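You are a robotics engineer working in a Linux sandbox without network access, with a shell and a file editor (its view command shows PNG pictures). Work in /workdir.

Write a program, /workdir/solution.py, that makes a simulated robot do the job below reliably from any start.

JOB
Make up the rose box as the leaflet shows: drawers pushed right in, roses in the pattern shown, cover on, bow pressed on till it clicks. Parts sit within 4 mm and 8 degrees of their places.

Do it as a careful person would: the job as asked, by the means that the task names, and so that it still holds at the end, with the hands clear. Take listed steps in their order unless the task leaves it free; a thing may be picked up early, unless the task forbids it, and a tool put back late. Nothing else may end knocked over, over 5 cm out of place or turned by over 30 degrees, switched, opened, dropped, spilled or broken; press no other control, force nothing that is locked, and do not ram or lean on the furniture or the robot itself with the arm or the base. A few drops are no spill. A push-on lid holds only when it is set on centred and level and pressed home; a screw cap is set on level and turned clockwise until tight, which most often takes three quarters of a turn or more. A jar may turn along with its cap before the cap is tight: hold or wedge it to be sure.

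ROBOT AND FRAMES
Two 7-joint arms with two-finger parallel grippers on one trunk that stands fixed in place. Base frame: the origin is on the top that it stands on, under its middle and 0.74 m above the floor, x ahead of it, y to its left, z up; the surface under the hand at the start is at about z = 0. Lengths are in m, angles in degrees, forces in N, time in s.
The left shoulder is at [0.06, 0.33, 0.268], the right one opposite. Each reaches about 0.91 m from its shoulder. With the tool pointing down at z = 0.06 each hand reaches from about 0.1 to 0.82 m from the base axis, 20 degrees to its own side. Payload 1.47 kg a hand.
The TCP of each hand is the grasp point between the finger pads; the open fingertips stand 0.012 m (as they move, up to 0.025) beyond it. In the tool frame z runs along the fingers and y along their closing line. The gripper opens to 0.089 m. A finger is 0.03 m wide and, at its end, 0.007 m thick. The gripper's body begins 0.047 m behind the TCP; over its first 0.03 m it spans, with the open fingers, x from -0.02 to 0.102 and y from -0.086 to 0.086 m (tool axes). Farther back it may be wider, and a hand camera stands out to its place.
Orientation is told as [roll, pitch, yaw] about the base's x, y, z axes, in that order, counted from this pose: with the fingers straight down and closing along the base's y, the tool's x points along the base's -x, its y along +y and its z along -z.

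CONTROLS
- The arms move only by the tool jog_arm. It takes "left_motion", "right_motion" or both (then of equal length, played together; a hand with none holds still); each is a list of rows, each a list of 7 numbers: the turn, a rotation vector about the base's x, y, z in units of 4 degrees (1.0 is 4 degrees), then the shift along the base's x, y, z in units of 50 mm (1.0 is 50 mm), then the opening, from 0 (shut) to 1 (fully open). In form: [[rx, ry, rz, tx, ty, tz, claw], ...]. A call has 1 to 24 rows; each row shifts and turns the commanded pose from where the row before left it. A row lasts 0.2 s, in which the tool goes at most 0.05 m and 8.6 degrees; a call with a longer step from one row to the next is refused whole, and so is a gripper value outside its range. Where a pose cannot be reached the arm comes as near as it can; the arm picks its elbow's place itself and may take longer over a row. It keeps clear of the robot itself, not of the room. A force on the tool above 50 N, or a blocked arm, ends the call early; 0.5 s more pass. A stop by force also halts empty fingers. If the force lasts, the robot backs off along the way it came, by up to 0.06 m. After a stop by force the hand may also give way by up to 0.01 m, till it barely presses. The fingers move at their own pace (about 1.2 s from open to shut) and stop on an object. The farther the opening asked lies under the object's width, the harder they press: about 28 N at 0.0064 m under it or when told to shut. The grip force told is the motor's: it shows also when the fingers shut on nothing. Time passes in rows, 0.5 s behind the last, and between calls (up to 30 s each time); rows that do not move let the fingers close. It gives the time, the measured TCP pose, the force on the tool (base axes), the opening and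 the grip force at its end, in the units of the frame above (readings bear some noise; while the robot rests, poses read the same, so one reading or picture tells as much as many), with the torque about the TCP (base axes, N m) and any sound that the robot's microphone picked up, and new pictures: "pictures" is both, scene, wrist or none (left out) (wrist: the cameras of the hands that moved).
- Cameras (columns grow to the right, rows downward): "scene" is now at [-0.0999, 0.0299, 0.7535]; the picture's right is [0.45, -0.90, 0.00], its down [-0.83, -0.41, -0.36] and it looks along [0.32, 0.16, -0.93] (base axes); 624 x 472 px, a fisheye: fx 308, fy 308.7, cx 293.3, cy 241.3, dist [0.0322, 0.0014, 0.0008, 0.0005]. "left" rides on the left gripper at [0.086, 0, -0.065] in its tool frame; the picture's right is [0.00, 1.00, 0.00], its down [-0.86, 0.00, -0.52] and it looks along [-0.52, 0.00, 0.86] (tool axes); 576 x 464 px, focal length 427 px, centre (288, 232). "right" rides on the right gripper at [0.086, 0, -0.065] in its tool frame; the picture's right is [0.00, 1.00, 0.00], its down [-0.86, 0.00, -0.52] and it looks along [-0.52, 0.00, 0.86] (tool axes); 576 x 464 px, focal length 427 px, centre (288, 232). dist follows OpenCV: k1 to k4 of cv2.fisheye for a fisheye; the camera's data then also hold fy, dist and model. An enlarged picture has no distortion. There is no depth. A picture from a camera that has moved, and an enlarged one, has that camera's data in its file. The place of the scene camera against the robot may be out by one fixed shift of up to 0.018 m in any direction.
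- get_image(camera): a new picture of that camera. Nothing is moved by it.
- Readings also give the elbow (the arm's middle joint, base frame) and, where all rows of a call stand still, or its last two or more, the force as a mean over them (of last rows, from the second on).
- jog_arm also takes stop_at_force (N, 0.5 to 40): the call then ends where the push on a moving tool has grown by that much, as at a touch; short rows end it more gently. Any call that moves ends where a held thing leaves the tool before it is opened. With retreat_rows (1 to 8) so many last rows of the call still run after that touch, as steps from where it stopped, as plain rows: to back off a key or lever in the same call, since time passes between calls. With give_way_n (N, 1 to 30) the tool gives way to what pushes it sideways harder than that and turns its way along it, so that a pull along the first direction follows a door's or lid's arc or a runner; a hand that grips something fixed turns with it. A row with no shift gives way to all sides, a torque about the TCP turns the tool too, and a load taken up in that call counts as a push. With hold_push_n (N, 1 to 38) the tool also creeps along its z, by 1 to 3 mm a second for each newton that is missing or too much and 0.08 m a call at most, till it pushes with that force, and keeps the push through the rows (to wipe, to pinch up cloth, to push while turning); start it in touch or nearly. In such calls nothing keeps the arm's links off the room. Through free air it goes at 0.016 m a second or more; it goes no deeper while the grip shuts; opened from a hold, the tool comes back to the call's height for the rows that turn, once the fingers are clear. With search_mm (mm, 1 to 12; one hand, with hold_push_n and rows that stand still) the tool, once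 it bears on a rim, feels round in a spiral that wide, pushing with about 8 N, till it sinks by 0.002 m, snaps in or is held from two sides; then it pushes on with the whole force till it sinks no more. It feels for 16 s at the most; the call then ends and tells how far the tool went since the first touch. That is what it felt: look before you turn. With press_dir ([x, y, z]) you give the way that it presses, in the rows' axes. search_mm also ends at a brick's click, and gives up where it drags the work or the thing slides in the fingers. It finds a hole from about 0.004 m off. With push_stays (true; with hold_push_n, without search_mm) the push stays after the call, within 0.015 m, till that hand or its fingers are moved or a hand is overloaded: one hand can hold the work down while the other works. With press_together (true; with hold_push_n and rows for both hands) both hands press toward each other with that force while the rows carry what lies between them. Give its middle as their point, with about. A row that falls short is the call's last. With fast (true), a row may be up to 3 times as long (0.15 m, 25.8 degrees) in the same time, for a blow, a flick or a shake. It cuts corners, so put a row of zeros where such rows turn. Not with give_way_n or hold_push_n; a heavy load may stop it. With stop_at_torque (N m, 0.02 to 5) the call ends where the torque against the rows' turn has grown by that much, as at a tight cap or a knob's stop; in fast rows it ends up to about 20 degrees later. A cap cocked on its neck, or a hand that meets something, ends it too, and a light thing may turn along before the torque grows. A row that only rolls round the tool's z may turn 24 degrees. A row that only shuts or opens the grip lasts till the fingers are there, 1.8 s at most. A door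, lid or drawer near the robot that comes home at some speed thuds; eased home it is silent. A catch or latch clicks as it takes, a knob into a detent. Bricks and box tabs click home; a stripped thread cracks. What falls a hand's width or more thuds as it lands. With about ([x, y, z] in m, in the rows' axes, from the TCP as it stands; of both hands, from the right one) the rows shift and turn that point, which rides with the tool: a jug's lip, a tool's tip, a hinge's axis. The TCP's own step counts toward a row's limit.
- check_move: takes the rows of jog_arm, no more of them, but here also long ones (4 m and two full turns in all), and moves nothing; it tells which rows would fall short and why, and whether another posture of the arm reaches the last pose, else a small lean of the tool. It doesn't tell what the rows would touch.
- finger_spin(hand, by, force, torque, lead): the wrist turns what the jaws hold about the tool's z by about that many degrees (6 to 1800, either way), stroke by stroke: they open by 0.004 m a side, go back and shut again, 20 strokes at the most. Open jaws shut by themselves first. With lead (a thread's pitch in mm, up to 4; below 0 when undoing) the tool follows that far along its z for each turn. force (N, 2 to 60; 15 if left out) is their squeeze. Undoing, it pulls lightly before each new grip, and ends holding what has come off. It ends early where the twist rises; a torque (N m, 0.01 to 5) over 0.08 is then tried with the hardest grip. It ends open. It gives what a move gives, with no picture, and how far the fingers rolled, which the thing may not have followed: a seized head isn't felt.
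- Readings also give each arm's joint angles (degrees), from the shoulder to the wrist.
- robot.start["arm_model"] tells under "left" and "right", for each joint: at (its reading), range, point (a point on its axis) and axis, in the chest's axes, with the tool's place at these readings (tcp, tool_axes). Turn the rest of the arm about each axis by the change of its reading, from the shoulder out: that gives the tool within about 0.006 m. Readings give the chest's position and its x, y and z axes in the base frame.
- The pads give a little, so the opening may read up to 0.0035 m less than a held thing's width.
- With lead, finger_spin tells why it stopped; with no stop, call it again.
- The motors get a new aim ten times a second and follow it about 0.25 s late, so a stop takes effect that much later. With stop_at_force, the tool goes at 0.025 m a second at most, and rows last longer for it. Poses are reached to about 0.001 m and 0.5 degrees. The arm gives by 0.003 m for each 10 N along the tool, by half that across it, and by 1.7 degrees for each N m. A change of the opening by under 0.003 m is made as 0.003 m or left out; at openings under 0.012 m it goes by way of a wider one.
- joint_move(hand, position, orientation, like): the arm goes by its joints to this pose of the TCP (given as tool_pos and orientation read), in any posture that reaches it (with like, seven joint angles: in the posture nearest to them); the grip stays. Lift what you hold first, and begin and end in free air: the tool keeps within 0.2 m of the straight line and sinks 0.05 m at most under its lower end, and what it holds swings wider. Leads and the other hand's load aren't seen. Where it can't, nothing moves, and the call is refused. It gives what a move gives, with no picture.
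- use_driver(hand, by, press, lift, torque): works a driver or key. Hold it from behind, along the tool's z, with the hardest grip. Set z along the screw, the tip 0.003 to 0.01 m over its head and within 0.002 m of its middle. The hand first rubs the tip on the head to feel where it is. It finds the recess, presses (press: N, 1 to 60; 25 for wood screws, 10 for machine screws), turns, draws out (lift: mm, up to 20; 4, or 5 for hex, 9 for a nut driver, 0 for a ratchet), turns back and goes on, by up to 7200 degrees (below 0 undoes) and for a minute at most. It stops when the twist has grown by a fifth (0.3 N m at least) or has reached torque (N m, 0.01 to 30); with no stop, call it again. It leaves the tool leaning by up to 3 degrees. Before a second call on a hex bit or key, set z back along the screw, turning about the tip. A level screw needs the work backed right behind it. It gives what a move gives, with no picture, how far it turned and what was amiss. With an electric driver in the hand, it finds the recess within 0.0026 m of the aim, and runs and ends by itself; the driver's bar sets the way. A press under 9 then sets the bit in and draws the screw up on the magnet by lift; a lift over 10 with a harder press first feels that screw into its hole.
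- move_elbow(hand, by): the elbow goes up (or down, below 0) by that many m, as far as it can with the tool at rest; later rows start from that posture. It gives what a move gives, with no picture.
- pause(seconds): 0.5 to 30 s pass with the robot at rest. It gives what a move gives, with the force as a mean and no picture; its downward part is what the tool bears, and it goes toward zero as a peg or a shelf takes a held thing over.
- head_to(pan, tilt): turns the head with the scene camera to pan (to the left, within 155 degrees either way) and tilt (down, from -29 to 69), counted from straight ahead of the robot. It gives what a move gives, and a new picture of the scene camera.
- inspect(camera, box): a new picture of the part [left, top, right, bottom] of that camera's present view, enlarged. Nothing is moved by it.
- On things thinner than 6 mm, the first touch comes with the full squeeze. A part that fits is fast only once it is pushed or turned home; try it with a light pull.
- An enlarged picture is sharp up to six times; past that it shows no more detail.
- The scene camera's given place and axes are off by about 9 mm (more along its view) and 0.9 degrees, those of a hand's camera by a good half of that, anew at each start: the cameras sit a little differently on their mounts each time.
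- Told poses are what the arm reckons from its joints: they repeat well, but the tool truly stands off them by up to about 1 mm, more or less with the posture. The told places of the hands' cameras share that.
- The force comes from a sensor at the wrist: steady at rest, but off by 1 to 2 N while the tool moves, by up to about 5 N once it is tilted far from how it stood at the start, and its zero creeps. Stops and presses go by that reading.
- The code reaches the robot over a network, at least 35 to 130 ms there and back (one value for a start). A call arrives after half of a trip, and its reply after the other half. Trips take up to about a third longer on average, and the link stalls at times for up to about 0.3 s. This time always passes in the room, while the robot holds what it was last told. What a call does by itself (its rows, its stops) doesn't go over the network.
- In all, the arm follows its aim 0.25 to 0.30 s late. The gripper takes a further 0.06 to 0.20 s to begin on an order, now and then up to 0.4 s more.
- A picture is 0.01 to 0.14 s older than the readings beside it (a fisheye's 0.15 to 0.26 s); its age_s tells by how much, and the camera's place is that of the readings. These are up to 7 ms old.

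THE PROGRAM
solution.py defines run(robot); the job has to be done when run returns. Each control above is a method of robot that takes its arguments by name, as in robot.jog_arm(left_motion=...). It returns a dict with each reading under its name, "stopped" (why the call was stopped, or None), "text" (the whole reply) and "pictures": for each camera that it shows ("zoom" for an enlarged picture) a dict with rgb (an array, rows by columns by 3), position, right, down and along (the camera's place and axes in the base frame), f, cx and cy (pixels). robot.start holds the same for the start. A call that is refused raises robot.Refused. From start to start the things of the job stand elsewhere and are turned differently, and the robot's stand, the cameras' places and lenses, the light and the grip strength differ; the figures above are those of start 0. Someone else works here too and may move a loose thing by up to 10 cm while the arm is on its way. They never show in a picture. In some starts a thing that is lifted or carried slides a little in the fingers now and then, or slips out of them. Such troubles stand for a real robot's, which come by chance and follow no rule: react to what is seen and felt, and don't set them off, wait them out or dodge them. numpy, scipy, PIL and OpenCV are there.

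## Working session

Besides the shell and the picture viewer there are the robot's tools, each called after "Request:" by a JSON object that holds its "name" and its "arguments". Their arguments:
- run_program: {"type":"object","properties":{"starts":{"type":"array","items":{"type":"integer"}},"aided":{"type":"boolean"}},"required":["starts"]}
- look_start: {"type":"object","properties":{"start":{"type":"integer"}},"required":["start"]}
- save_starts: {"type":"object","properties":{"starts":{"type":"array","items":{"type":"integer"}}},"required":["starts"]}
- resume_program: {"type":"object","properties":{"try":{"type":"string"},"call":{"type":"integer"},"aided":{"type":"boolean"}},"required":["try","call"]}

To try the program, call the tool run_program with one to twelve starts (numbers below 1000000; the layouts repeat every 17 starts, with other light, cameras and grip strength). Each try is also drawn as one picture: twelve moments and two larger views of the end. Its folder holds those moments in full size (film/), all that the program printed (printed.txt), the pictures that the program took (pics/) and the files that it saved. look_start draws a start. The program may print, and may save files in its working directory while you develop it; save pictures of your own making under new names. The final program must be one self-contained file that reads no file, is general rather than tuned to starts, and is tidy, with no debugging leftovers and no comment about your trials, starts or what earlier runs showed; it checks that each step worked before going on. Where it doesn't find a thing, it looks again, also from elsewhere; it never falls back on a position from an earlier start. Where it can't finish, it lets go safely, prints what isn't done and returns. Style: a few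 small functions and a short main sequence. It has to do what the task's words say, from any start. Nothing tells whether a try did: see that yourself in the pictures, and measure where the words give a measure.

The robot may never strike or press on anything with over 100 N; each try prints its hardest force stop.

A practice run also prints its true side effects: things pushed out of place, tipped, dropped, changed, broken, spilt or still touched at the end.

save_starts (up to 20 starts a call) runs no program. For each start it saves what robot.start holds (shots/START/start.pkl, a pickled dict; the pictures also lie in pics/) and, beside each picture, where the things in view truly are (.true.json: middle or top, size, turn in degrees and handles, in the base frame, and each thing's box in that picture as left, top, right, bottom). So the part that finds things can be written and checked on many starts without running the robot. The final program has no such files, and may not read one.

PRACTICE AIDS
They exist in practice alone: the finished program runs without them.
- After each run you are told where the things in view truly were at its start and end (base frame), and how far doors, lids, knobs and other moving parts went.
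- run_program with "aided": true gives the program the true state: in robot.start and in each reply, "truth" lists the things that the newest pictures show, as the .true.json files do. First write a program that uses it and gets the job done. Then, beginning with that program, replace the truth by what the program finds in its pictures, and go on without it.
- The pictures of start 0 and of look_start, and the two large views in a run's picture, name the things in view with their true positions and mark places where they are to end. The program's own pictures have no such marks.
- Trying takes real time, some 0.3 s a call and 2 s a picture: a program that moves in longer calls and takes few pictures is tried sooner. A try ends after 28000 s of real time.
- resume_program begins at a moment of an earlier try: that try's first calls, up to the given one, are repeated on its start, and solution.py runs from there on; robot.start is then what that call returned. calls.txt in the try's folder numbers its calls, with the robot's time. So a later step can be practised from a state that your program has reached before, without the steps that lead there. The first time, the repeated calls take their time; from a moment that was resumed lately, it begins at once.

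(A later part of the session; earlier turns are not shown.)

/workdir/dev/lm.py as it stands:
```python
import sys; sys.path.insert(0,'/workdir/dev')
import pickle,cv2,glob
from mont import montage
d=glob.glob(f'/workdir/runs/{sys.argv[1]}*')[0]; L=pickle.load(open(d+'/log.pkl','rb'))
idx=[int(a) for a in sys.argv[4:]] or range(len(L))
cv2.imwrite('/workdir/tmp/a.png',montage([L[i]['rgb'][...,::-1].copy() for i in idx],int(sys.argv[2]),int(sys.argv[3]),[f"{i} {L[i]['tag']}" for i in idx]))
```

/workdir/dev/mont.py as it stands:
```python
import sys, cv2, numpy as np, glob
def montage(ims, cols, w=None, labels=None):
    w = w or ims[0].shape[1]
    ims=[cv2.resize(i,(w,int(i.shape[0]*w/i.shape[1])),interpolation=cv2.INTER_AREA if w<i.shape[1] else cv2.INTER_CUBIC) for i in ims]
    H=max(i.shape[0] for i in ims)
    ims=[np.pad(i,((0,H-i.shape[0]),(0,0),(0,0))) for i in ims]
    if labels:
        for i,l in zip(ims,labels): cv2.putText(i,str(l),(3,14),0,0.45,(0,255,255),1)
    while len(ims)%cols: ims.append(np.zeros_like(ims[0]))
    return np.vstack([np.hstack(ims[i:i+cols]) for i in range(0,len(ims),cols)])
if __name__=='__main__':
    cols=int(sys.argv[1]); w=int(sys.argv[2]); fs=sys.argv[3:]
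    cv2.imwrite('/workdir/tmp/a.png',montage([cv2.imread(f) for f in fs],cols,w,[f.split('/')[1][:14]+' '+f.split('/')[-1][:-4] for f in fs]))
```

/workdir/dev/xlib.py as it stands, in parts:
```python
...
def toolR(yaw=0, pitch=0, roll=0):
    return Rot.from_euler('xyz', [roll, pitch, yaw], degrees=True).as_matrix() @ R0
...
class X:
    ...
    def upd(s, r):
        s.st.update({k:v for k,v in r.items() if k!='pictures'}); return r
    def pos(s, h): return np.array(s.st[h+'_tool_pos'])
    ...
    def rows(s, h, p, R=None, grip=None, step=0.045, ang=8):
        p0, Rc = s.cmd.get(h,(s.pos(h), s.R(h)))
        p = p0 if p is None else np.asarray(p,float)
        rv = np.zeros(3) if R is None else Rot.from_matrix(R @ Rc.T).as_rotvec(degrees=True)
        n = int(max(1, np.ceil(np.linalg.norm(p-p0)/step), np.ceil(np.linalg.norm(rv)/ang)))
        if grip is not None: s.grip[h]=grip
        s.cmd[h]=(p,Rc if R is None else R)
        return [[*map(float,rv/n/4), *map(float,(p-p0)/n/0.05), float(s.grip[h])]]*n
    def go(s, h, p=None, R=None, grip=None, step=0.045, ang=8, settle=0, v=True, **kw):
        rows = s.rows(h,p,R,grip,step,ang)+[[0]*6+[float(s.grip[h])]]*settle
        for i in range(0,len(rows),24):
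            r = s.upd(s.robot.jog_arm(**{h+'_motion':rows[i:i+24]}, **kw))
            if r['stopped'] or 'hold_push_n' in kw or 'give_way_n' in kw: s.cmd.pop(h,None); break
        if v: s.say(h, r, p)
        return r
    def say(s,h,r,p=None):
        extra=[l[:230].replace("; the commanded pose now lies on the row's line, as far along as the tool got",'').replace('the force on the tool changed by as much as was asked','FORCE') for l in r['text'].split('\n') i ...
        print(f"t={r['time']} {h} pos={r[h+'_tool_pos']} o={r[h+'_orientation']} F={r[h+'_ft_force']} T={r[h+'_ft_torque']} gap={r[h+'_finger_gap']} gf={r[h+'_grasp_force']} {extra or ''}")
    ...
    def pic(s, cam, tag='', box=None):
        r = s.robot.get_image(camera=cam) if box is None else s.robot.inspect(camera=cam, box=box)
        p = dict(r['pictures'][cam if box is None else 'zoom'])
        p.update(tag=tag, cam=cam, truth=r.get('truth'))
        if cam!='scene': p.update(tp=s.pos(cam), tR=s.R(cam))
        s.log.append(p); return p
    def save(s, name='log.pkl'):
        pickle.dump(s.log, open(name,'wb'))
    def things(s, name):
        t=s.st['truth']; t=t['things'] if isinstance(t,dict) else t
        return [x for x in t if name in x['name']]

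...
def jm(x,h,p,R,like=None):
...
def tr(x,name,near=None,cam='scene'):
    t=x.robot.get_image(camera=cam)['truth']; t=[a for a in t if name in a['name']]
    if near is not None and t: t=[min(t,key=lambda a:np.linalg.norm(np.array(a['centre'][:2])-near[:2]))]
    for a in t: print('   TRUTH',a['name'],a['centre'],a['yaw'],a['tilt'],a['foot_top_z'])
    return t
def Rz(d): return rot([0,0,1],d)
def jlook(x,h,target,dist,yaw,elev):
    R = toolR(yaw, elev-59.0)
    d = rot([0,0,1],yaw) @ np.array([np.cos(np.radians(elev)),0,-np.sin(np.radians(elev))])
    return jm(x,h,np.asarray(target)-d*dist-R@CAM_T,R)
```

Request:
{"name": "run_program", "arguments": {"starts": [2], "aided": true}}

```text
start 2: the program ran to its end; ended at 90 s after 76 calls; force stops 10, the hardest at 142 N; side effects: none; picture: runs/007_start2/film.png
truly, at the start (base frame, m): rose box middle [0.311, -0.097, 0.037], turned -89.0 degrees; soap drawer middle [0.493, -0.175, 0.015], turned -180.0 degrees; soap drawer middle [0.528, -0.34, 0.015], turned -178.0 degrees; soap rose middle [0.467, 0.242, 0.031], turned -55.0 degrees; soap rose middle [0.351, 0.111, 0.038], turned -99.0 degrees; soap rose middle [0.342, 0.054, 0.038], turned -99.0 degrees; soap rose middle [0.302, 0.177, 0.038], turned -99.0 degrees; soap rose middle [0.293, 0.12, 0.038], turned -99.0 degrees; soap rose middle [0.285, 0.062, 0.038], turned -99.0 degrees; soap rose middle [0.379, 0.269, 0.031], turned 111.0 degrees; soap rose middle [0.236, 0.128, 0.038], turned -99.0 degrees; soap rose middle [0.227, 0.071, 0.038], turned -99.0 degrees; soap rose middle [0.187, 0.194, 0.038], turned -99.0 degrees; soap rose middle [0.179, 0.137, 0.038], turned -99.0 degrees; soap rose middle [0.17, 0.08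, 0.038], turned -99.0 degrees; clear cover middle [0.329, -0.316, 0.037], turned 2.0 degrees
truly, at the end (base frame, m): rose box middle [0.314, -0.103, 0.037], turned -93.0 degrees; soap drawer middle [0.219, -0.15, 0.018], turned -92.0 degrees; soap drawer middle [0.224, -0.049, 0.018], turned -92.0 degrees; soap rose middle [0.467, 0.242, 0.031], turned -55.0 degrees; soap rose middle [0.351, 0.111, 0.038], turned -99.0 degrees; soap rose middle [0.342, 0.054, 0.038], turned -99.0 degrees; soap rose middle [0.302, 0.177, 0.038], turned -99.0 degrees; soap rose middle [0.293, 0.12, 0.038], turned -99.0 degrees; soap rose middle [0.285, 0.062, 0.038], turned -99.0 degrees; soap rose middle [0.379, 0.269, 0.031], turned 111.0 degrees; soap rose middle [0.236, 0.128, 0.038], turned -99.0 degrees; soap rose middle [0.227, 0.071, 0.038], turned -99.0 degrees; soap rose middle [0.187, 0.194, 0.038], turned -99.0 degrees; soap rose middle [0.179, 0.137, 0.038], turned -99.0 degrees; soap rose middle [0.17, 0.08, 0.038], turned -99.0 degrees; clear cover middle [0.329, -0.316, 0.037], turned 2.0 degrees
 gf=25.5 ['stops so far: 9, the hardest at 59 N']
t=62.6 right pos=[0.1421, -0.0517, 0.0371] o=[-0.2, 0.1, 1.7] F=[-0.2, -0.3, -0.7] T=[0.05, -0.02, 0.01] gap=0.0547 gf=24.8 ['stops so far: 9, the hardest at 59 N']
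   TRUTH soap drawer [0.169, -0.051, 0.018] -89.0 0 [0.004, 0.033]
t=64.1 right pos=[0.1503, -0.0519, 0.0376] o=[-0.1, 0.0, 1.8] F=[-0.3, 0.0, -0.5] T=[0.02, -0.02, 0.01] gap=0.0547 gf=25.4 ['stops so far: 9, the hardest at 59 N', 'stopped in row 4 (right hand): FORCE']
   TRUTH rose box [0.314, -0.096, 0.037] -89.0 0 [0.0, 0.074]
t=66.4 right pos=[0.1758, -0.0509, 0.0372] o=[-0.2, 0.0, 1.7] F=[-0.2, -0.3, 0.3] T=[0.04, -0.09, -0.01] gap=0.0547 gf=25.9 ['stops so far: 9, the hardest at 59 N', 'stopped in row 8 (right hand): FORCE']
   TRUTH rose box [0.314, -0.096, 0.037] -89.0 0 [0.0, 0.074]
t=72.0 right pos=[0.1543, -0.0423, 0.0534] o=[0.7, -1.0, 1.9] F=[-0.4, -0.1, 1.2] T=[-0.02, -0.11, -0.01] gap=0.0 gf=22.3 ['stops so far: 10, the hardest at 142 N', 'stopped in row 1 (right hand): FORCE']
   TRUTH rose box [0.315, -0.094, 0.037] -89.0 0 [0.0, 0.074]
   TRUTH soap drawer [0.206, -0.044, 0.017] -90.0 3 [-0.001, 0.035]
t=78.5 right pos=[0.1946, -0.0399, 0.0519] o=[2.0, -2.0, 1.9] F=[-9.9, 0.4, 38.8] T=[0.05, -0.43, -0.14] gap=0.0 gf=22.1 ['stops so far: 10, the hardest at 142 N']
t=80.0 right pos=[0.1948, -0.0398, 0.0519] o=[1.7, -1.7, 2.1] F=[-16.9, -1.8, 42.2] T=[0.02, -0.31, -0.15] gap=0.0 gf=21.8 ['stops so far: 10, the hardest at 142 N']
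t=81.6 right pos=[0.2025, -0.0398, 0.0518] o=[1.9, -2.2, 1.7] F=[-5.6, -0.6, 37.8] T=[0.02, -0.49, -0.17] gap=0.0 gf=21.8 ['stops so far: 10, the hardest at 142 N']
t=83.2 right pos=[0.2026, -0.0398, 0.0519] o=[1.8, -1.9, 2.0] F=[-13.5, -0.7, 40.5] T=[0.0, -0.34, -0.17] gap=0.0 gf=22.0 ['stops so far: 10, the hardest at 142 N']
t=84.8 right pos=[0.2029, -0.0398, 0.0519] o=[1.8, -1.7, 2.2] F=[-18.8, -1.1, 42.5] T=[0.01, -0.23, -0.15] gap=0.0 gf=22.1 ['stops so far: 10, the hardest at 142 N']
t=86.3 right pos=[0.2093, -0.0391, 0.0518] o=[1.8, -2.0, 1.9] F=[-10.1, -1.2, 39.5] T=[0.03, -0.43, -0.16] gap=0.0 gf=22.2 ['stops so far: 10, the hardest at 142 N']
t=87.9 right pos=[0.2097, -0.0392, 0.0519] o=[1.7, -1.7, 2.2] F=[-19.1, -1.0, 43.0] T=[0.06, -0.28, -0.15] gap=0.0 gf=22.2 ['stops so far: 10, the hardest at 142 N']
   TRUTH rose box [0.348, -0.104, 0.037] -96.0 0 [0.0, 0.074]
   TRUTH soap drawer [0.261, -0.045, 0.017] -95.0 4 [-0.002, 0.036]
   TRUTH rose box [0.314, -0.103, 0.037] -93.0 0 [0.0, 0.074]
```

```bash
cd /workdir; python3 dev/lm.py 007 5 360; head -27 runs/007*/printed.txt
```

```text
t=7.0 right pos=[0.4924, -0.1486, 0.0328] o=[0.2, -0.1, -90.0] F=[-0.5, -0.1, 0.4] T=[0.02, -0.07, 0.0] gap=0.0708 gf=0.1 
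t=8.8 right pos=[0.4924, -0.1486, 0.0332] o=[0.2, -0.1, -90.0] F=[-1.7, 0.1, 3.4] T=[-0.15, -0.12, -0.04] gap=0.0545 gf=25.0 
t=10.6 right pos=[0.4926, -0.1486, 0.1407] o=[0.2, 0.0, -90.0] F=[0.2, 0.2, -0.8] T=[-0.02, 0.02, 0.0] gap=0.0545 gf=24.8 
   TRUTH soap drawer [0.493, -0.175, 0.122] -180.0 0 [0.107, 0.136]
t=13.6 right pos=[0.1412, -0.1501, 0.1395] o=[0.0, -0.1, 1.4] F=[-0.3, 0.2, -0.6] T=[-0.03, -0.01, 0.01] gap=0.0545 gf=24.4 
t=16.3 right pos=[0.1411, -0.1494, 0.037] o=[0.0, -0.1, 1.3] F=[-0.2, -0.1, -0.8] T=[0.02, 0.0, 0.0] gap=0.0545 gf=25.0 
   TRUTH soap drawer [0.168, -0.149, 0.018] -89.0 0 [0.004, 0.033]
t=17.7 right pos=[0.1489, -0.15, 0.0369] o=[0.0, 0.0, 1.2] F=[-0.1, -0.2, -0.8] T=[0.03, 0.01, 0.0] gap=0.0545 gf=24.9 ['stopped in row 4 (right hand): FORCE']
   TRUTH rose box [0.311, -0.097, 0.037] -89.0 0 [0.0, 0.074]
t=18.8 right pos=[0.15, -0.1493, 0.0371] o=[0.0, -0.1, 1.2] F=[-0.3, -0.1, -0.8] T=[0.02, -0.01, 0.01] gap=0.0545 gf=24.2 ['stopped in row 2 (right hand): FORCE']
   TRUTH rose box [0.311, -0.097, 0.037] -89.0 0 [0.0, 0.074]
t=24.4 right pos=[0.1514, -0.1497, 0.0547] o=[-0.3, -0.1, 1.1] F=[-0.3, 0.0, -0.2] T=[-0.01, -0.04, 0.0] gap=0.0 gf=22.9 ['stops so far: 1, the hardest at 57 N', 'stopped in row 2 (right hand): FORCE']
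   TRUTH rose box [0.311, -0.097, 0.037] -89.0 0 [0.0, 0.074]
   TRUTH soap drawer [0.178, -0.149, 0.016] -88.0 2 [-0.001, 0.033]
t=28.6 right pos=[0.1758, -0.1465, 0.0545] o=[0.1, -0.7, 0.9] F=[-2.0, -0.8, 5.0] T=[0.02, -0.09, -0.01] gap=0.0 gf=21.4 ['stops so far: 2, the hardest at 57 N', 'stopped in row 18 (right hand): the force on the tool passed its limit at 54 N (the readings are from after the stop); the commanded pose is now the measured one']
t=31.2 right pos=[0.1843, -0.145, 0.0541] o=[0.7, -1.0, 1.0] F=[-2.1, -0.8, 4.3] T=[-0.01, -0.09, 0.0] gap=0.0 gf=22.6 ['stops so far: 3, the hardest at 57 N', 'stopped in row 11 (right hand): the force on the tool passed its limit at 56 N (the readings are from after the stop); the commanded pose is now the measured one']
t=34.1 right pos=[0.1966, -0.1433, 0.0536] o=[1.5, -2.3, 1.1] F=[-2.4, -1.8, 6.6] T=[0.01, -0.07, 0.0] gap=0.0 gf=22.8 ['stops so far: 4, the hardest at 57 N', 'stopped in row 12 (right hand): the force on the tool passed its limit at 57 N (the readings are from after the stop); the commanded pose is now the measured one']
t=36.6 right pos=[0.2025, -0.1425, 0.0537] o=[2.4, -3.2, 0.9] F=[-1.7, -1.2, 5.5] T=[0.05, -0.14, 0.01] gap=0.0 gf=23.2 ['stops so far: 5, the hardest at 58 N', 'stopped in row 10 (right hand): the force on the tool passed its limit at 58 N (the readings are from after the stop); the commanded pose is now the measured one']
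t=38.9 right pos=[0.2026, -0.1423, 0.0536] o=[3.1, -3.5, 1.0] F=[-1.9, -1.6, 6.4] T=[-0.07, -0.13, -0.01] gap=0.0 gf=22.4 ['stops so far: 6, the hardest at 58 N', 'stopped in row 9 (right hand): the force on the tool passed its limit at 55 N (the readings are from after the stop); the commanded pose is now the measured one']
t=41.2 right pos=[0.2027, -0.1417, 0.0533] o=[3.8, -3.5, 1.1] F=[-2.1, -0.9, 5.8] T=[-0.04, -0.1, -0.04] gap=0.0 gf=23.0 ['stops so far: 7, the hardest at 59 N', 'stopped in row 9 (right hand): the force on the tool passed its limit at 59 N (the readings are from after the stop); the commanded pose is now the measured one']
t=43.9 right pos=[0.209, -0.1412, 0.0536] o=[4.7, -3.9, 1.1] F=[-2.8, -1.4, 7.5] T=[0.03, 0.02, -0.03] gap=0.0 gf=22.5 ['stops so far: 8, the hardest at 59 N', 'stopped in row 11 (right hand): the force on the tool passed its limit at 55 N (the readings are from after the stop); the commanded pose is now the measured one']
   TRUTH rose box [0.339, -0.094, 0.037] -88.0 0 [0.0, 0.074]
   TRUTH soap drawer [0.249, -0.148, 0.018] -88.0 4 [-0.001, 0.036]
   TRUTH rose box [0.314, -0.096, 0.037] -88.0 0 [0.0, 0.074]
t=52.9 right pos=[0.5269, -0.3132, 0.033] o=[-0.1, 0.0, -87.9] F=[-0.2, -0.6, -0.4] T=[0.08, -0.03, 0.01] gap=0.0708 gf=0.1 ['stops so far: 9, the hardest at 59 N']
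t=54.7 right pos=[0.527, -0.3132, 0.0335] o=[-0.1, 0.0, -87.9] F=[-0.5, -0.5, 0.6] T=[-0.03, -0.08, -0.01] gap=0.0547 gf=25.1 ['stops so far: 9, the hardest at 59 N']
t=56.5 right pos=[0.527, -0.3135, 0.1399] o=[-0.1, 0.0, -87.9] F=[-0.2, -0.3, -1.2] T=[0.07, -0.02, -0.01] gap=0.0547 gf=25.1 ['stops so far: 9, the hardest at 59 N']
```

View /workdir/tmp/a.png

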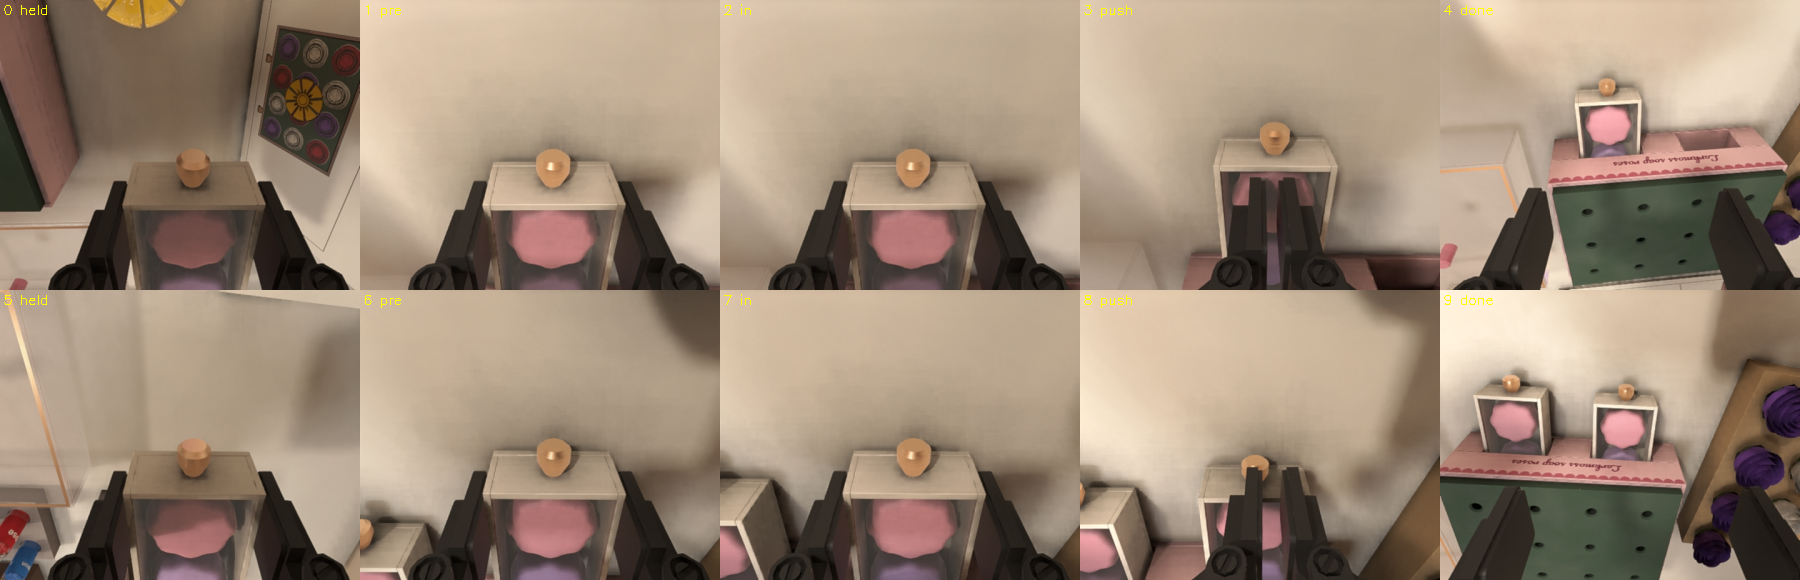

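```bash
cd /workdir; cat > dev/e6.py <<'EOF'
def run(robot):
    x = X(robot)
    b = np.array([0.311,-0.0967,0]); yaw=-88.83
    B=lambda u,v,z: b+Rz(yaw)@[u,v,z]
    jm(x,'left',[0.33,0.33,0.4],toolR(20))
    h='right'
    for yw,el,d in ((0,90,0.28),(-90,90,0.28),(-170,80,0.28),(-30,60,0.25)):
        jlook(x,h,b+[0,0,0.074],d,yw,el); x.pic(h,'cal')
    jm(x,h,B(0.05,-0.14,0.15),toolR(0,-10))
    x.go(h,B(0.05,-0.14,0.045),toolR(0,-20),step=0.01,stop_at_force=5)
    x.pic(h,'slot'); x.pic(h,'slotz',[168,130,408,370])
    x.go(h,B(0.05,-0.14,0.15),toolR(0),v=False)
    d,dy,u=[0.493,-0.175,0],-180,0.05
    g=np.array(d)+Rz(dy)@[0,-0.0435+0.017,0]
    x.go(h,g+[0,0,0.15],toolR(dy+90),v=False)
    x.go(h,g+[0,0,0.08],grip=0.8,settle=1,v=False)
    x.go(h,g+[0,0,0.033],step=0.01,stop_at_force=4)
    x.go(h,grip=0.5,settle=2)
    x.go(h,g+[0,0,0.14],settle=3)
    x.go(h,B(u,-0.081-0.09,0.14),toolR(yaw+90),v=False)
    x.go(h,B(u,-0.081-0.09,0.06),v=False)
    x.go(h,B(u,-0.081-0.09,0.02),step=0.003,stop_at_force=3)
    z=x.pos(h)[2]+0.004
    x.go(h,B(u,-0.081-0.088,z),settle=2)
    for k in range(8):
        x.go(h,B(u,-0.081-0.086+0.0015*k,z),settle=3)
        if np.linalg.norm(x.st[h+'_ft_force'])>12: return x.save()
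    tr(x,'box',b,h)
    x.go(h,B(u,-0.081-0.024,z),step=0.004,stop_at_force=8); tr(x,'box',b,h); tr(x,'drawer',B(u,-0.05,0),h)
    if np.linalg.norm(x.pos(h)-B(u,-0.105,z))>0.003: return x.save()
    x.go(h,grip=0.75,settle=1,v=False)
    x.go(h,B(u,-0.081-0.085,z+0.003),step=0.01,stop_at_force=4)
    x.go(h,grip=0,settle=2,v=False); x.pic(h,'push')
    x.go(h,B(u,-0.081-0.040,0.034),step=0.004,stop_at_force=6); tr(x,'box',b,h); tr(x,'drawer',B(u,-0.05,0),h)
    for k in range(9):
        x.go(h,B(u,-0.081-0.038+0.002*k,0.034),step=0.002,settle=3)
        if np.linalg.norm(x.st[h+'_ft_force'])>12: break
        if k in (2,4): tr(x,'box',b,h); t=tr(x,'drawer',B(u,-0.05,0),h)
    tr(x,'box',b,h); t=tr(x,'drawer',B(u,-0.05,0),h)
    x.go(h,B(u,-0.081-0.06,0.034),v=False)
    x.go(h,B(u,-0.081-0.06,0.1),grip=1,v=False); x.pic(h,'done')
    x.save()
EOF
cat dev/xlib.py dev/e6.py > solution.py
```

```text
(no output)
```

Request:
{"name": "run_program", "arguments": {"starts": [2], "aided": true}}

```text
start 2: the program ran to its end; ended at 78 s after 60 calls; force stops 0; side effects: none; picture: runs/008_start2/film.png
truly, at the start (base frame, m): rose box middle [0.311, -0.097, 0.037], turned -89.0 degrees; soap drawer middle [0.493, -0.175, 0.015], turned -180.0 degrees; soap drawer middle [0.528, -0.34, 0.015], turned -178.0 degrees; soap rose middle [0.467, 0.242, 0.031], turned -55.0 degrees; soap rose middle [0.351, 0.111, 0.038], turned -99.0 degrees; soap rose middle [0.342, 0.054, 0.038], turned -99.0 degrees; soap rose middle [0.302, 0.177, 0.038], turned -99.0 degrees; soap rose middle [0.293, 0.12, 0.038], turned -99.0 degrees; soap rose middle [0.285, 0.062, 0.038], turned -99.0 degrees; soap rose middle [0.379, 0.269, 0.031], turned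 111.0 degrees; soap rose middle [0.236, 0.128, 0.038], turned -99.0 degrees; soap rose middle [0.227, 0.071, 0.038], turned -99.0 degrees; soap rose middle [0.187, 0.194, 0.038], turned -99.0 degrees; soap rose middle [0.179, 0.137, 0.038], turned -99.0 degrees; soap rose middle [0.17, 0.08, 0.038], turned -99.0 degrees; clear cover middle [0.329, -0.316, 0.037], turned 2.0 degrees
truly, at the end (base frame, m): rose box middle [0.316, -0.097, 0.037], turned -88.0 degrees; soap drawer middle [0.281, -0.147, 0.019], turned -88.0 degrees; soap drawer middle [0.528, -0.34, 0.015], turned -178.0 degrees; soap rose middle [0.467, 0.242, 0.031], turned -55.0 degrees; soap rose middle [0.351, 0.111, 0.038], turned -99.0 degrees; soap rose middle [0.342, 0.054, 0.038], turned -99.0 degrees; soap rose middle [0.302, 0.177, 0.038], turned -99.0 degrees; soap rose middle [0.293, 0.12, 0.038], turned -99.0 degrees; soap rose middle [0.285, 0.062, 0.038], turned -99.0 degrees; soap rose middle [0.379, 0.269, 0.031], turned 111.0 degrees; soap rose middle [0.236, 0.128, 0.038], turned -99.0 degrees; soap rose middle [0.227, 0.071, 0.038], turned -99.0 degrees; soap rose middle [0.187, 0.194, 0.038], turned -99.0 degrees; soap rose middle [0.179, 0.137, 0.038], turned -99.0 degrees; soap rose middle [0.17, 0.08, 0.038], turned -99.0 degrees; clear cover middle [0.329, -0.316, 0.037], turned 2.0 degrees
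[0.1525, -0.15, 0.0374] o=[0.0, 0.0, 1.3] F=[-0.3, 0.1, -0.4] T=[-0.02, -0.09, 0.01] gap=0.0545 gf=24.9 
t=48.6 right pos=[0.1536, -0.1509, 0.0376] o=[0.1, 0.0, 1.2] F=[-0.4, 0.1, -1.1] T=[-0.01, -0.03, 0.0] gap=0.0545 gf=24.1 
t=50.0 right pos=[0.1553, -0.1503, 0.0375] o=[0.0, 0.0, 1.3] F=[-0.2, 0.0, -0.5] T=[0.01, -0.09, 0.02] gap=0.0545 gf=24.4 
   TRUTH rose box [0.311, -0.097, 0.037] -89.0 0 [0.0, 0.074]
t=53.2 right pos=[0.2078, -0.1493, 0.0376] o=[0.0, 0.0, 1.2] F=[-0.3, -0.2, -0.8] T=[0.02, -0.02, 0.0] gap=0.0545 gf=24.5 
   TRUTH rose box [0.311, -0.097, 0.037] -89.0 0 [0.0, 0.074]
   TRUTH soap drawer [0.235, -0.148, 0.019] -89.0 0 [0.004, 0.033]
t=57.7 right pos=[0.1464, -0.1507, 0.041] o=[0.0, 0.0, 1.3] F=[-0.5, -0.2, -0.2] T=[0.02, -0.08, 0.0] gap=0.0667 gf=0.1 
t=62.9 right pos=[0.1907, -0.1492, 0.0349] o=[0.0, 0.0, 1.3] F=[-0.7, -0.1, -0.2] T=[0.02, -0.07, 0.0] gap=0.0 gf=22.3 
   TRUTH rose box [0.311, -0.097, 0.037] -89.0 0 [0.0, 0.074]
   TRUTH soap drawer [0.262, -0.148, 0.019] -89.0 0 [0.004, 0.033]
t=64.6 right pos=[0.193, -0.1492, 0.0347] o=[0.0, 0.0, 1.3] F=[-0.1, -0.1, 0.1] T=[0.01, -0.02, -0.01] gap=0.0 gf=23.0 
t=66.1 right pos=[0.1953, -0.1491, 0.0347] o=[0.0, 0.0, 1.3] F=[-0.4, -0.2, 0.0] T=[0.02, -0.05, 0.0] gap=0.0 gf=22.4 
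t=67.5 right pos=[0.1975, -0.1489, 0.0345] o=[0.0, 0.0, 1.3] F=[-0.1, -0.3, -0.3] T=[0.04, -0.02, 0.0] gap=0.0 gf=22.8 
   TRUTH rose box [0.311, -0.097, 0.037] -89.0 0 [0.0, 0.074]
   TRUTH soap drawer [0.269, -0.147, 0.019] -89.0 0 [0.004, 0.033]
t=69.0 right pos=[0.1991, -0.1498, 0.0345] o=[0.0, 0.0, 1.3] F=[-0.4, -0.3, 0.0] T=[0.03, -0.05, 0.01] gap=0.0 gf=22.7 
t=70.3 right pos=[0.2014, -0.1491, 0.0344] o=[0.0, 0.0, 1.3] F=[-0.6, -0.3, 0.2] T=[0.03, -0.1, 0.01] gap=0.0 gf=22.6 
   TRUTH rose box [0.311, -0.097, 0.037] -89.0 0 [0.0, 0.074]
   TRUTH soap drawer [0.273, -0.147, 0.019] -89.0 0 [0.004, 0.033]
t=71.8 right pos=[0.2031, -0.1491, 0.0341] o=[0.0, 0.0, 1.3] F=[-1.2, -0.4, 0.2] T=[0.07, 0.01, 0.01] gap=0.0 gf=22.3 
t=73.2 right pos=[0.2046, -0.1497, 0.0341] o=[0.0, 0.0, 1.3] F=[-1.6, -0.7, 0.3] T=[0.09, -0.04, 0.01] gap=0.0 gf=22.1 
t=74.7 right pos=[0.2074, -0.1494, 0.0343] o=[0.0, 0.0, 1.3] F=[-0.7, -0.4, 0.1] T=[0.04, -0.07, 0.01] gap=0.0 gf=22.5 
t=76.1 right pos=[0.2092, -0.1493, 0.0352] o=[0.0, 0.0, 1.3] F=[-0.6, -0.1, -0.1] T=[0.03, -0.05, 0.01] gap=0.0 gf=22.6 
   TRUTH rose box [0.316, -0.097, 0.037] -88.0 0 [0.0, 0.074]
   TRUTH soap drawer [0.281, -0.147, 0.019] -88.0 0 [0.004, 0.033]
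```

```bash
cd /workdir; python3 dev/lm.py 008 4 480 4 5 6 7 || python3 dev/lm.py 008 4 480 4 5;  head -18 runs/008*/printed.txt | sed 's/ T=[^]]*]//'
```

```text
t=19.4 right pos=[0.1721, -0.1496, 0.0453] o=[0.0, -20.0, -0.1] F=[-0.6, -0.1, 0.0] gap=0.0888 gf=0.1 
t=27.4 right pos=[0.4925, -0.1477, 0.0332] o=[-0.2, -0.2, -90.0] F=[0.1, 0.0, -0.2] gap=0.0708 gf=0.1 
t=29.1 right pos=[0.4925, -0.148, 0.0339] o=[-0.1, -0.2, -90.0] F=[-0.4, 0.0, 0.9] gap=0.0547 gf=24.8 
t=30.9 right pos=[0.4919, -0.1481, 0.1406] o=[-0.2, -0.1, -90.0] F=[-0.2, -0.3, -0.7] gap=0.0545 gf=24.6 
t=37.9 right pos=[0.1409, -0.1491, 0.0336] o=[0.0, 0.0, 1.2] F=[-0.2, 0.1, -0.2] gap=0.0545 gf=24.1 ['stopped in row 11 (right hand): FORCE']
t=39.0 right pos=[0.1434, -0.1505, 0.0376] o=[0.0, 0.0, 1.2] F=[-0.7, -0.3, -1.1] gap=0.0545 gf=24.7 
t=40.4 right pos=[0.1448, -0.1512, 0.0376] o=[0.1, 0.0, 1.2] F=[-0.5, -0.2, -1.2] gap=0.0545 gf=24.2 
t=41.8 right pos=[0.1466, -0.1504, 0.0377] o=[0.1, 0.0, 1.2] F=[-0.1, -0.1, -0.7] gap=0.0545 gf=24.3 
t=43.1 right pos=[0.148, -0.1502, 0.0376] o=[0.1, 0.0, 1.2] F=[0.0, -0.1, -0.8] gap=0.0545 gf=24.3 
t=44.5 right pos=[0.1491, -0.1506, 0.0376] o=[0.0, 0.0, 1.2] F=[-0.4, -0.6, -0.5] gap=0.0545 gf=25.0 
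t=45.9 right pos=[0.1508, -0.1506, 0.0377] o=[0.1, 0.0, 1.2] F=[-0.3, -0.2, -0.8] gap=0.0545 gf=24.8 
t=47.2 right pos=[0.1525, -0.15, 0.0374] o=[0.0, 0.0, 1.3] F=[-0.3, 0.1, -0.4] gap=0.0545 gf=24.9 
t=48.6 right pos=[0.1536, -0.1509, 0.0376] o=[0.1, 0.0, 1.2] F=[-0.4, 0.1, -1.1] gap=0.0545 gf=24.1 
t=50.0 right pos=[0.1553, -0.1503, 0.0375] o=[0.0, 0.0, 1.3] F=[-0.2, 0.0, -0.5] gap=0.0545 gf=24.4 
   TRUTH rose box [0.311, -0.097, 0.037] -89.0 0 [0.0, 0.074]
t=53.2 right pos=[0.2078, -0.1493, 0.0376] o=[0.0, 0.0, 1.2] F=[-0.3, -0.2, -0.8] gap=0.0545 gf=24.5 
   TRUTH rose box [0.311, -0.097, 0.037] -89.0 0 [0.0, 0.074]
   TRUTH soap drawer [0.235, -0.148, 0.019] -89.0 0 [0.004, 0.033]
```

View /workdir/tmp/a.png

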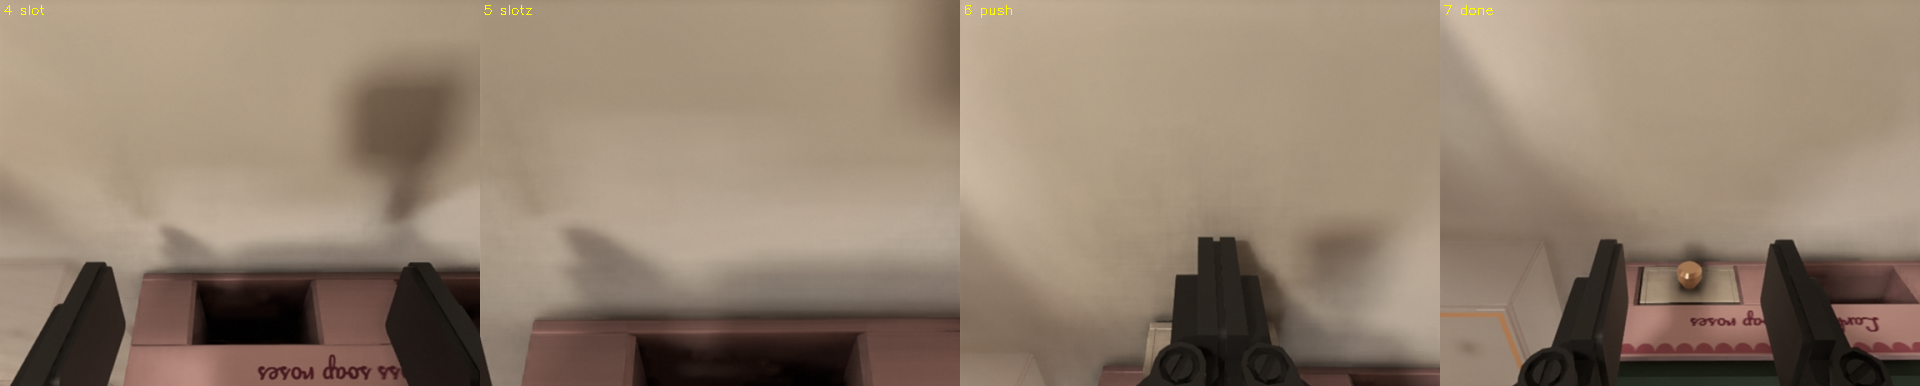

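```bash
cd /workdir; cat > dev/e7.py <<'EOF'
def run(robot):
    x = X(robot)
    t=x.things('rose box')[0]; b=np.array([*t['centre'][:2],0]); yaw=t['yaw']
    B=lambda u,v,z: b+Rz(yaw)@[u,v,z]
    jm(x,'left',[0.33,0.33,0.4],toolR(20))
    h='right'
    jm(x,h,B(0,0,0.15),toolR(yaw+90))
    x.go(h,B(0,0,0.10),v=False)
    x.go(h,B(0,0,0.07),step=0.004,stop_at_force=3)
    x.go(h,settle=4,hold_push_n=10)
    x.go(h,x.pos(h)+[-0.04,-0.0,0],step=0.005,hold_push_n=10); tr(x,'box',b,h)
    x.go(h,None,toolR(yaw+90-12),ang=1.5,hold_push_n=10); tr(x,'box',b,h)
    x.go(h,None,toolR(yaw+90),ang=1.5,hold_push_n=20); tr(x,'box',b,h)
    x.go(h,x.pos(h)+[0,0,0.12],v=False)
    t=tr(x,'box',b,h)[0]; b=np.array([*t['centre'][:2],0]); yaw=t['yaw']
    # two-hand lift by the short ends
    jm(x,'right',B(0.126,0,0.17),toolR(yaw+90)); jm(x,'left',B(-0.126,-0.0,0.17),toolR(yaw+90))
    for h,u in (('right',1),('left',-1)):
        x.go(h,grip=0,v=False); x.go(h,B(0.122*u,0,0.11),v=False); x.go(h,B(0.122*u,0,0.074),step=0.004,stop_at_force=3)
    def both(rows,**kw):
        r=x.upd(robot.jog_arm(left_motion=rows[0],right_motion=rows[1],**kw)); x.say('left',r); x.say('right',r); x.cmd={}; tr(x,'box',b); return r
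    both([x.rows('left',B(-0.113,0,0.074),step=0.003),x.rows('right',B(0.113,0,0.074),step=0.003)])
    Z=[[0]*7]*5
    both([Z,Z],hold_push_n=8,press_together=True)
    ab=lambda: list(map(float,(x.pos('left')-x.pos('right'))/2))
    U=[[0,0,0,0,0,0.3,0]]*6+Z
    both([U,U],hold_push_n=8,press_together=True,about=ab())
    x.pic('scene','lift',[200,150,440,390])
    U=[[0,0,-1.25,0,0,0,0]]*14+Z
    both([U,U],hold_push_n=8,press_together=True,about=ab())
    x.pic('scene','turn')
    U=[[0,0,1.25,0,0,0,0]]*14+Z
    both([U,U],hold_push_n=8,press_together=True,about=ab())
    U=[[0,0,0,0,0,-0.3,0]]*5+[[0,0,0,0,0,-0.05,0]]*6+Z
    both([U,U],hold_push_n=8,press_together=True,about=ab())
    both([x.rows('left',x.pos('left')+Rz(yaw)@[-0.008,0,0],step=0.003),x.rows('right',x.pos('right')+Rz(yaw)@[0.008,0,0],step=0.003)])
    U=[[0,0,0,0,0,0.5,0]]*4
    both([U,U])
    x.save()
EOF
cat dev/xlib.py dev/e7.py > solution.py
```

```text
(no output)
```

Request:
{"name": "run_program", "arguments": {"starts": [3], "aided": true}}

```text
start 3: the program crashed; ended at 35 s after 22 calls; force stops 0; side effects: none; picture: runs/009_start3/film.png
truly, at the start (base frame, m): rose box middle [0.303, -0.075, 0.037], turned -92.0 degrees; soap drawer middle [0.474, -0.119, 0.015], turned -167.0 degrees; soap drawer middle [0.52, -0.313, 0.015], turned 142.0 degrees; soap rose middle [0.507, 0.294, 0.031], turned -5.0 degrees; soap rose middle [0.422, 0.153, 0.038], turned -90.0 degrees; soap rose middle [0.422, 0.095, 0.038], turned -90.0 degrees; soap rose middle [0.421, 0.27, 0.031], turned 2.0 degrees; soap rose middle [0.364, 0.153, 0.038], turned -90.0 degrees; soap rose middle [0.364, 0.095, 0.038], turned -90.0 degrees; soap rose middle [0.306, 0.211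, 0.038], turned -90.0 degrees; soap rose middle [0.306, 0.153, 0.038], turned -90.0 degrees; soap rose middle [0.306, 0.095, 0.038], turned -90.0 degrees; soap rose middle [0.333, 0.283, 0.031], turned 3.0 degrees; soap rose middle [0.135, 0.096, 0.031], turned 43.0 degrees; soap rose middle [0.248, 0.095, 0.038], turned -90.0 degrees; clear cover middle [0.338, -0.306, 0.037], turned -1.0 degrees
truly, at the end (base frame, m): rose box middle [0.268, -0.073, 0.037], turned -92.0 degrees; soap drawer middle [0.474, -0.119, 0.015], turned -167.0 degrees; soap rose middle [0.507, 0.294, 0.031], turned -5.0 degrees; soap rose middle [0.422, 0.153, 0.038], turned -90.0 degrees; soap rose middle [0.422, 0.095, 0.038], turned -90.0 degrees; soap rose middle [0.421, 0.27, 0.031], turned 2.0 degrees; soap rose middle [0.364, 0.153, 0.038], turned -90.0 degrees; soap rose middle [0.364, 0.095, 0.038], turned -90.0 degrees; soap rose middle [0.306, 0.211, 0.038], turned -90.0 degrees; soap rose middle [0.306, 0.153, 0.038], turned -90.0 degrees; soap rose middle [0.306, 0.095, 0.038], turned -90.0 degrees; soap rose middle [0.333, 0.283, 0.031], turned 3.0 degrees; soap rose middle [0.135, 0.096, 0.031], turned 43.0 degrees; soap rose middle [0.248, 0.095, 0.038], turned -90.0 degrees; clear cover middle [0.338, -0.306, 0.037], turned -1.0 degrees; dotted bow middle [0.464, 0.01, 0.015], turned 58.0 degrees
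t=11.3 right pos=[0.3026, -0.0752, 0.0862] o=[0.0, 0.0, -2.0] F=[0.0, -0.7, 1.1] T=[0.05, 0.04, 0.0] gap=0.0887 gf=0.1 ['stopped in row 6 (right hand): FORCE']
t=13.0 right pos=[0.3028, -0.0747, 0.0859] o=[-0.1, 0.0, -2.0] F=[-3.2, -3.3, 10.3] T=[-0.1, 0.11, 0.02] gap=0.0893 gf=0.9 
t=15.2 right pos=[0.2664, -0.0732, 0.0859] o=[0.3, -0.2, -2.1] F=[5.0, -1.4, 9.1] T=[-0.03, 0.1, 0.06] gap=0.0893 gf=0.5 
   TRUTH rose box [0.268, -0.073, 0.037] -92.0 0 [0.0, 0.074]
t=17.5 right pos=[0.2653, -0.0735, 0.0848] o=[-0.2, -0.1, -13.3] F=[0.8, -2.1, 10.4] T=[-0.08, 0.12, 0.28] gap=0.0904 gf=3.4 
   TRUTH rose box [0.268, -0.073, 0.037] -92.0 0 [0.0, 0.074]
t=19.8 right pos=[0.2648, -0.0729, 0.0824] o=[0.0, 0.0, -3.7] F=[-4.2, -2.7, 20.7] T=[-0.3, 0.0, -0.45] gap=0.0916 gf=4.3 
   TRUTH rose box [0.268, -0.073, 0.037] -92.0 0 [0.0, 0.074]
   TRUTH rose box [0.268, -0.073, 0.037] -92.0 0 [0.0, 0.074]
t=29.3 right pos=[0.2635, -0.1951, 0.0735] o=[-0.1, 0.3, -2.1] F=[-0.1, -0.1, 0.3] T=[0.02, -0.02, 0.0] gap=0.0 gf=21.6 
t=34.8 left pos=[0.2722, 0.0487, 0.0738] o=[0.0, -0.1, -1.8] F=[0.0, -0.2, 0.2] T=[0.02, 0.0, 0.0] gap=0.0 gf=22.6 
Traceback (most recent call last):
  File "solution.py", line 124, in run
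    both([x.rows('left',B(-0.113,0,0.074),step=0.003),x.rows('right',B(0.113,0,0.074),step=0.003)])
    ~~~~^^^^^^^^^^^^^^^^^^^^^^^^^^^^^^^^^^^^^^^^^^^^^^^^^^^^^^^^^^^^^^^^^^^^^^^^^^^^^^^^^^^^^^^^^^^
  File "solution.py", line 123, in both
    r=x.upd(robot.jog_arm(left_motion=rows[0],right_motion=rows[1],**kw)); x.say('left',r); x.say('right',r); x.cmd={}; tr(x,'box',b); return r
            ~~~~~~~~~~~~~^^^^^^^^^^^^^^^^^^^^^^^^^^^^^^^^^^^^^^^^^^^^^^^
Refused: give rows for one hand, or as many for the one as for the other
```

```bash
cd /workdir; head -c 3300 runs/009*/printed.txt
```

```text
t=11.3 right pos=[0.3026, -0.0752, 0.0862] o=[0.0, 0.0, -2.0] F=[0.0, -0.7, 1.1] T=[0.05, 0.04, 0.0] gap=0.0887 gf=0.1 ['stopped in row 6 (right hand): FORCE']
t=13.0 right pos=[0.3028, -0.0747, 0.0859] o=[-0.1, 0.0, -2.0] F=[-3.2, -3.3, 10.3] T=[-0.1, 0.11, 0.02] gap=0.0893 gf=0.9 
t=15.2 right pos=[0.2664, -0.0732, 0.0859] o=[0.3, -0.2, -2.1] F=[5.0, -1.4, 9.1] T=[-0.03, 0.1, 0.06] gap=0.0893 gf=0.5 
   TRUTH rose box [0.268, -0.073, 0.037] -92.0 0 [0.0, 0.074]
t=17.5 right pos=[0.2653, -0.0735, 0.0848] o=[-0.2, -0.1, -13.3] F=[0.8, -2.1, 10.4] T=[-0.08, 0.12, 0.28] gap=0.0904 gf=3.4 
   TRUTH rose box [0.268, -0.073, 0.037] -92.0 0 [0.0, 0.074]
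t=19.8 right pos=[0.2648, -0.0729, 0.0824] o=[0.0, 0.0, -3.7] F=[-4.2, -2.7, 20.7] T=[-0.3, 0.0, -0.45] gap=0.0916 gf=4.3 
   TRUTH rose box [0.268, -0.073, 0.037] -92.0 0 [0.0, 0.074]
   TRUTH rose box [0.268, -0.073, 0.037] -92.0 0 [0.0, 0.074]
t=29.3 right pos=[0.2635, -0.1951, 0.0735] o=[-0.1, 0.3, -2.1] F=[-0.1, -0.1, 0.3] T=[0.02, -0.02, 0.0] gap=0.0 gf=21.6 
t=34.8 left pos=[0.2722, 0.0487, 0.0738] o=[0.0, -0.1, -1.8] F=[0.0, -0.2, 0.2] T=[0.02, 0.0, 0.0] gap=0.0 gf=22.6 
Traceback (most recent call last):
  File "solution.py", line 124, in run
    both([x.rows('left',B(-0.113,0,0.074),step=0.003),x.rows('right',B(0.113,0,0.074),step=0.003)])
    ~~~~^^^^^^^^^^^^^^^^^^^^^^^^^^^^^^^^^^^^^^^^^^^^^^^^^^^^^^^^^^^^^^^^^^^^^^^^^^^^^^^^^^^^^^^^^^^
  File "solution.py", line 123, in both
    r=x.upd(robot.jog_arm(left_motion=rows[0],right_motion=rows[1],**kw)); x.say('left',r); x.say('right',r); x.cmd={}; tr(x,'box',b); return r
            ~~~~~~~~~~~~~^^^^^^^^^^^^^^^^^^^^^^^^^^^^^^^^^^^^^^^^^^^^^^^
Refused: give rows for one hand, or as many for the one as for the other
```

```bash
cd /workdir; python3 - <<'EOF'
s=open('dev/e7.py').read()
s=s.replace("    def both(rows,**kw):\n","    def both(rows,**kw):\n        n=max(map(len,rows)); rows=[r+[[0]*7]*(n-len(r)) for r in rows]\n")
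s=s.replace("""    x.go(h,None,toolR(yaw+90-12),ang=1.5,hold_push_n=10); tr(x,'box',b,h)
    x.go(h,None,toolR(yaw+90),ang=1.5,hold_push_n=20); tr(x,'box',b,h)
""","").replace("[-0.04,-0.0,0]","[-0.06,-0.01,0]").replace("-1.25,0,0,0,0]]*14","-1.25,0,0,0,0]]*18").replace("0,1.25,0,0,0,0]]*14","0,1.25,0,0,0,0]]*18")
open('dev/e7.py','w').write(s)
EOF
cat dev/xlib.py dev/e7.py > solution.py
```

```text
(no output)
```

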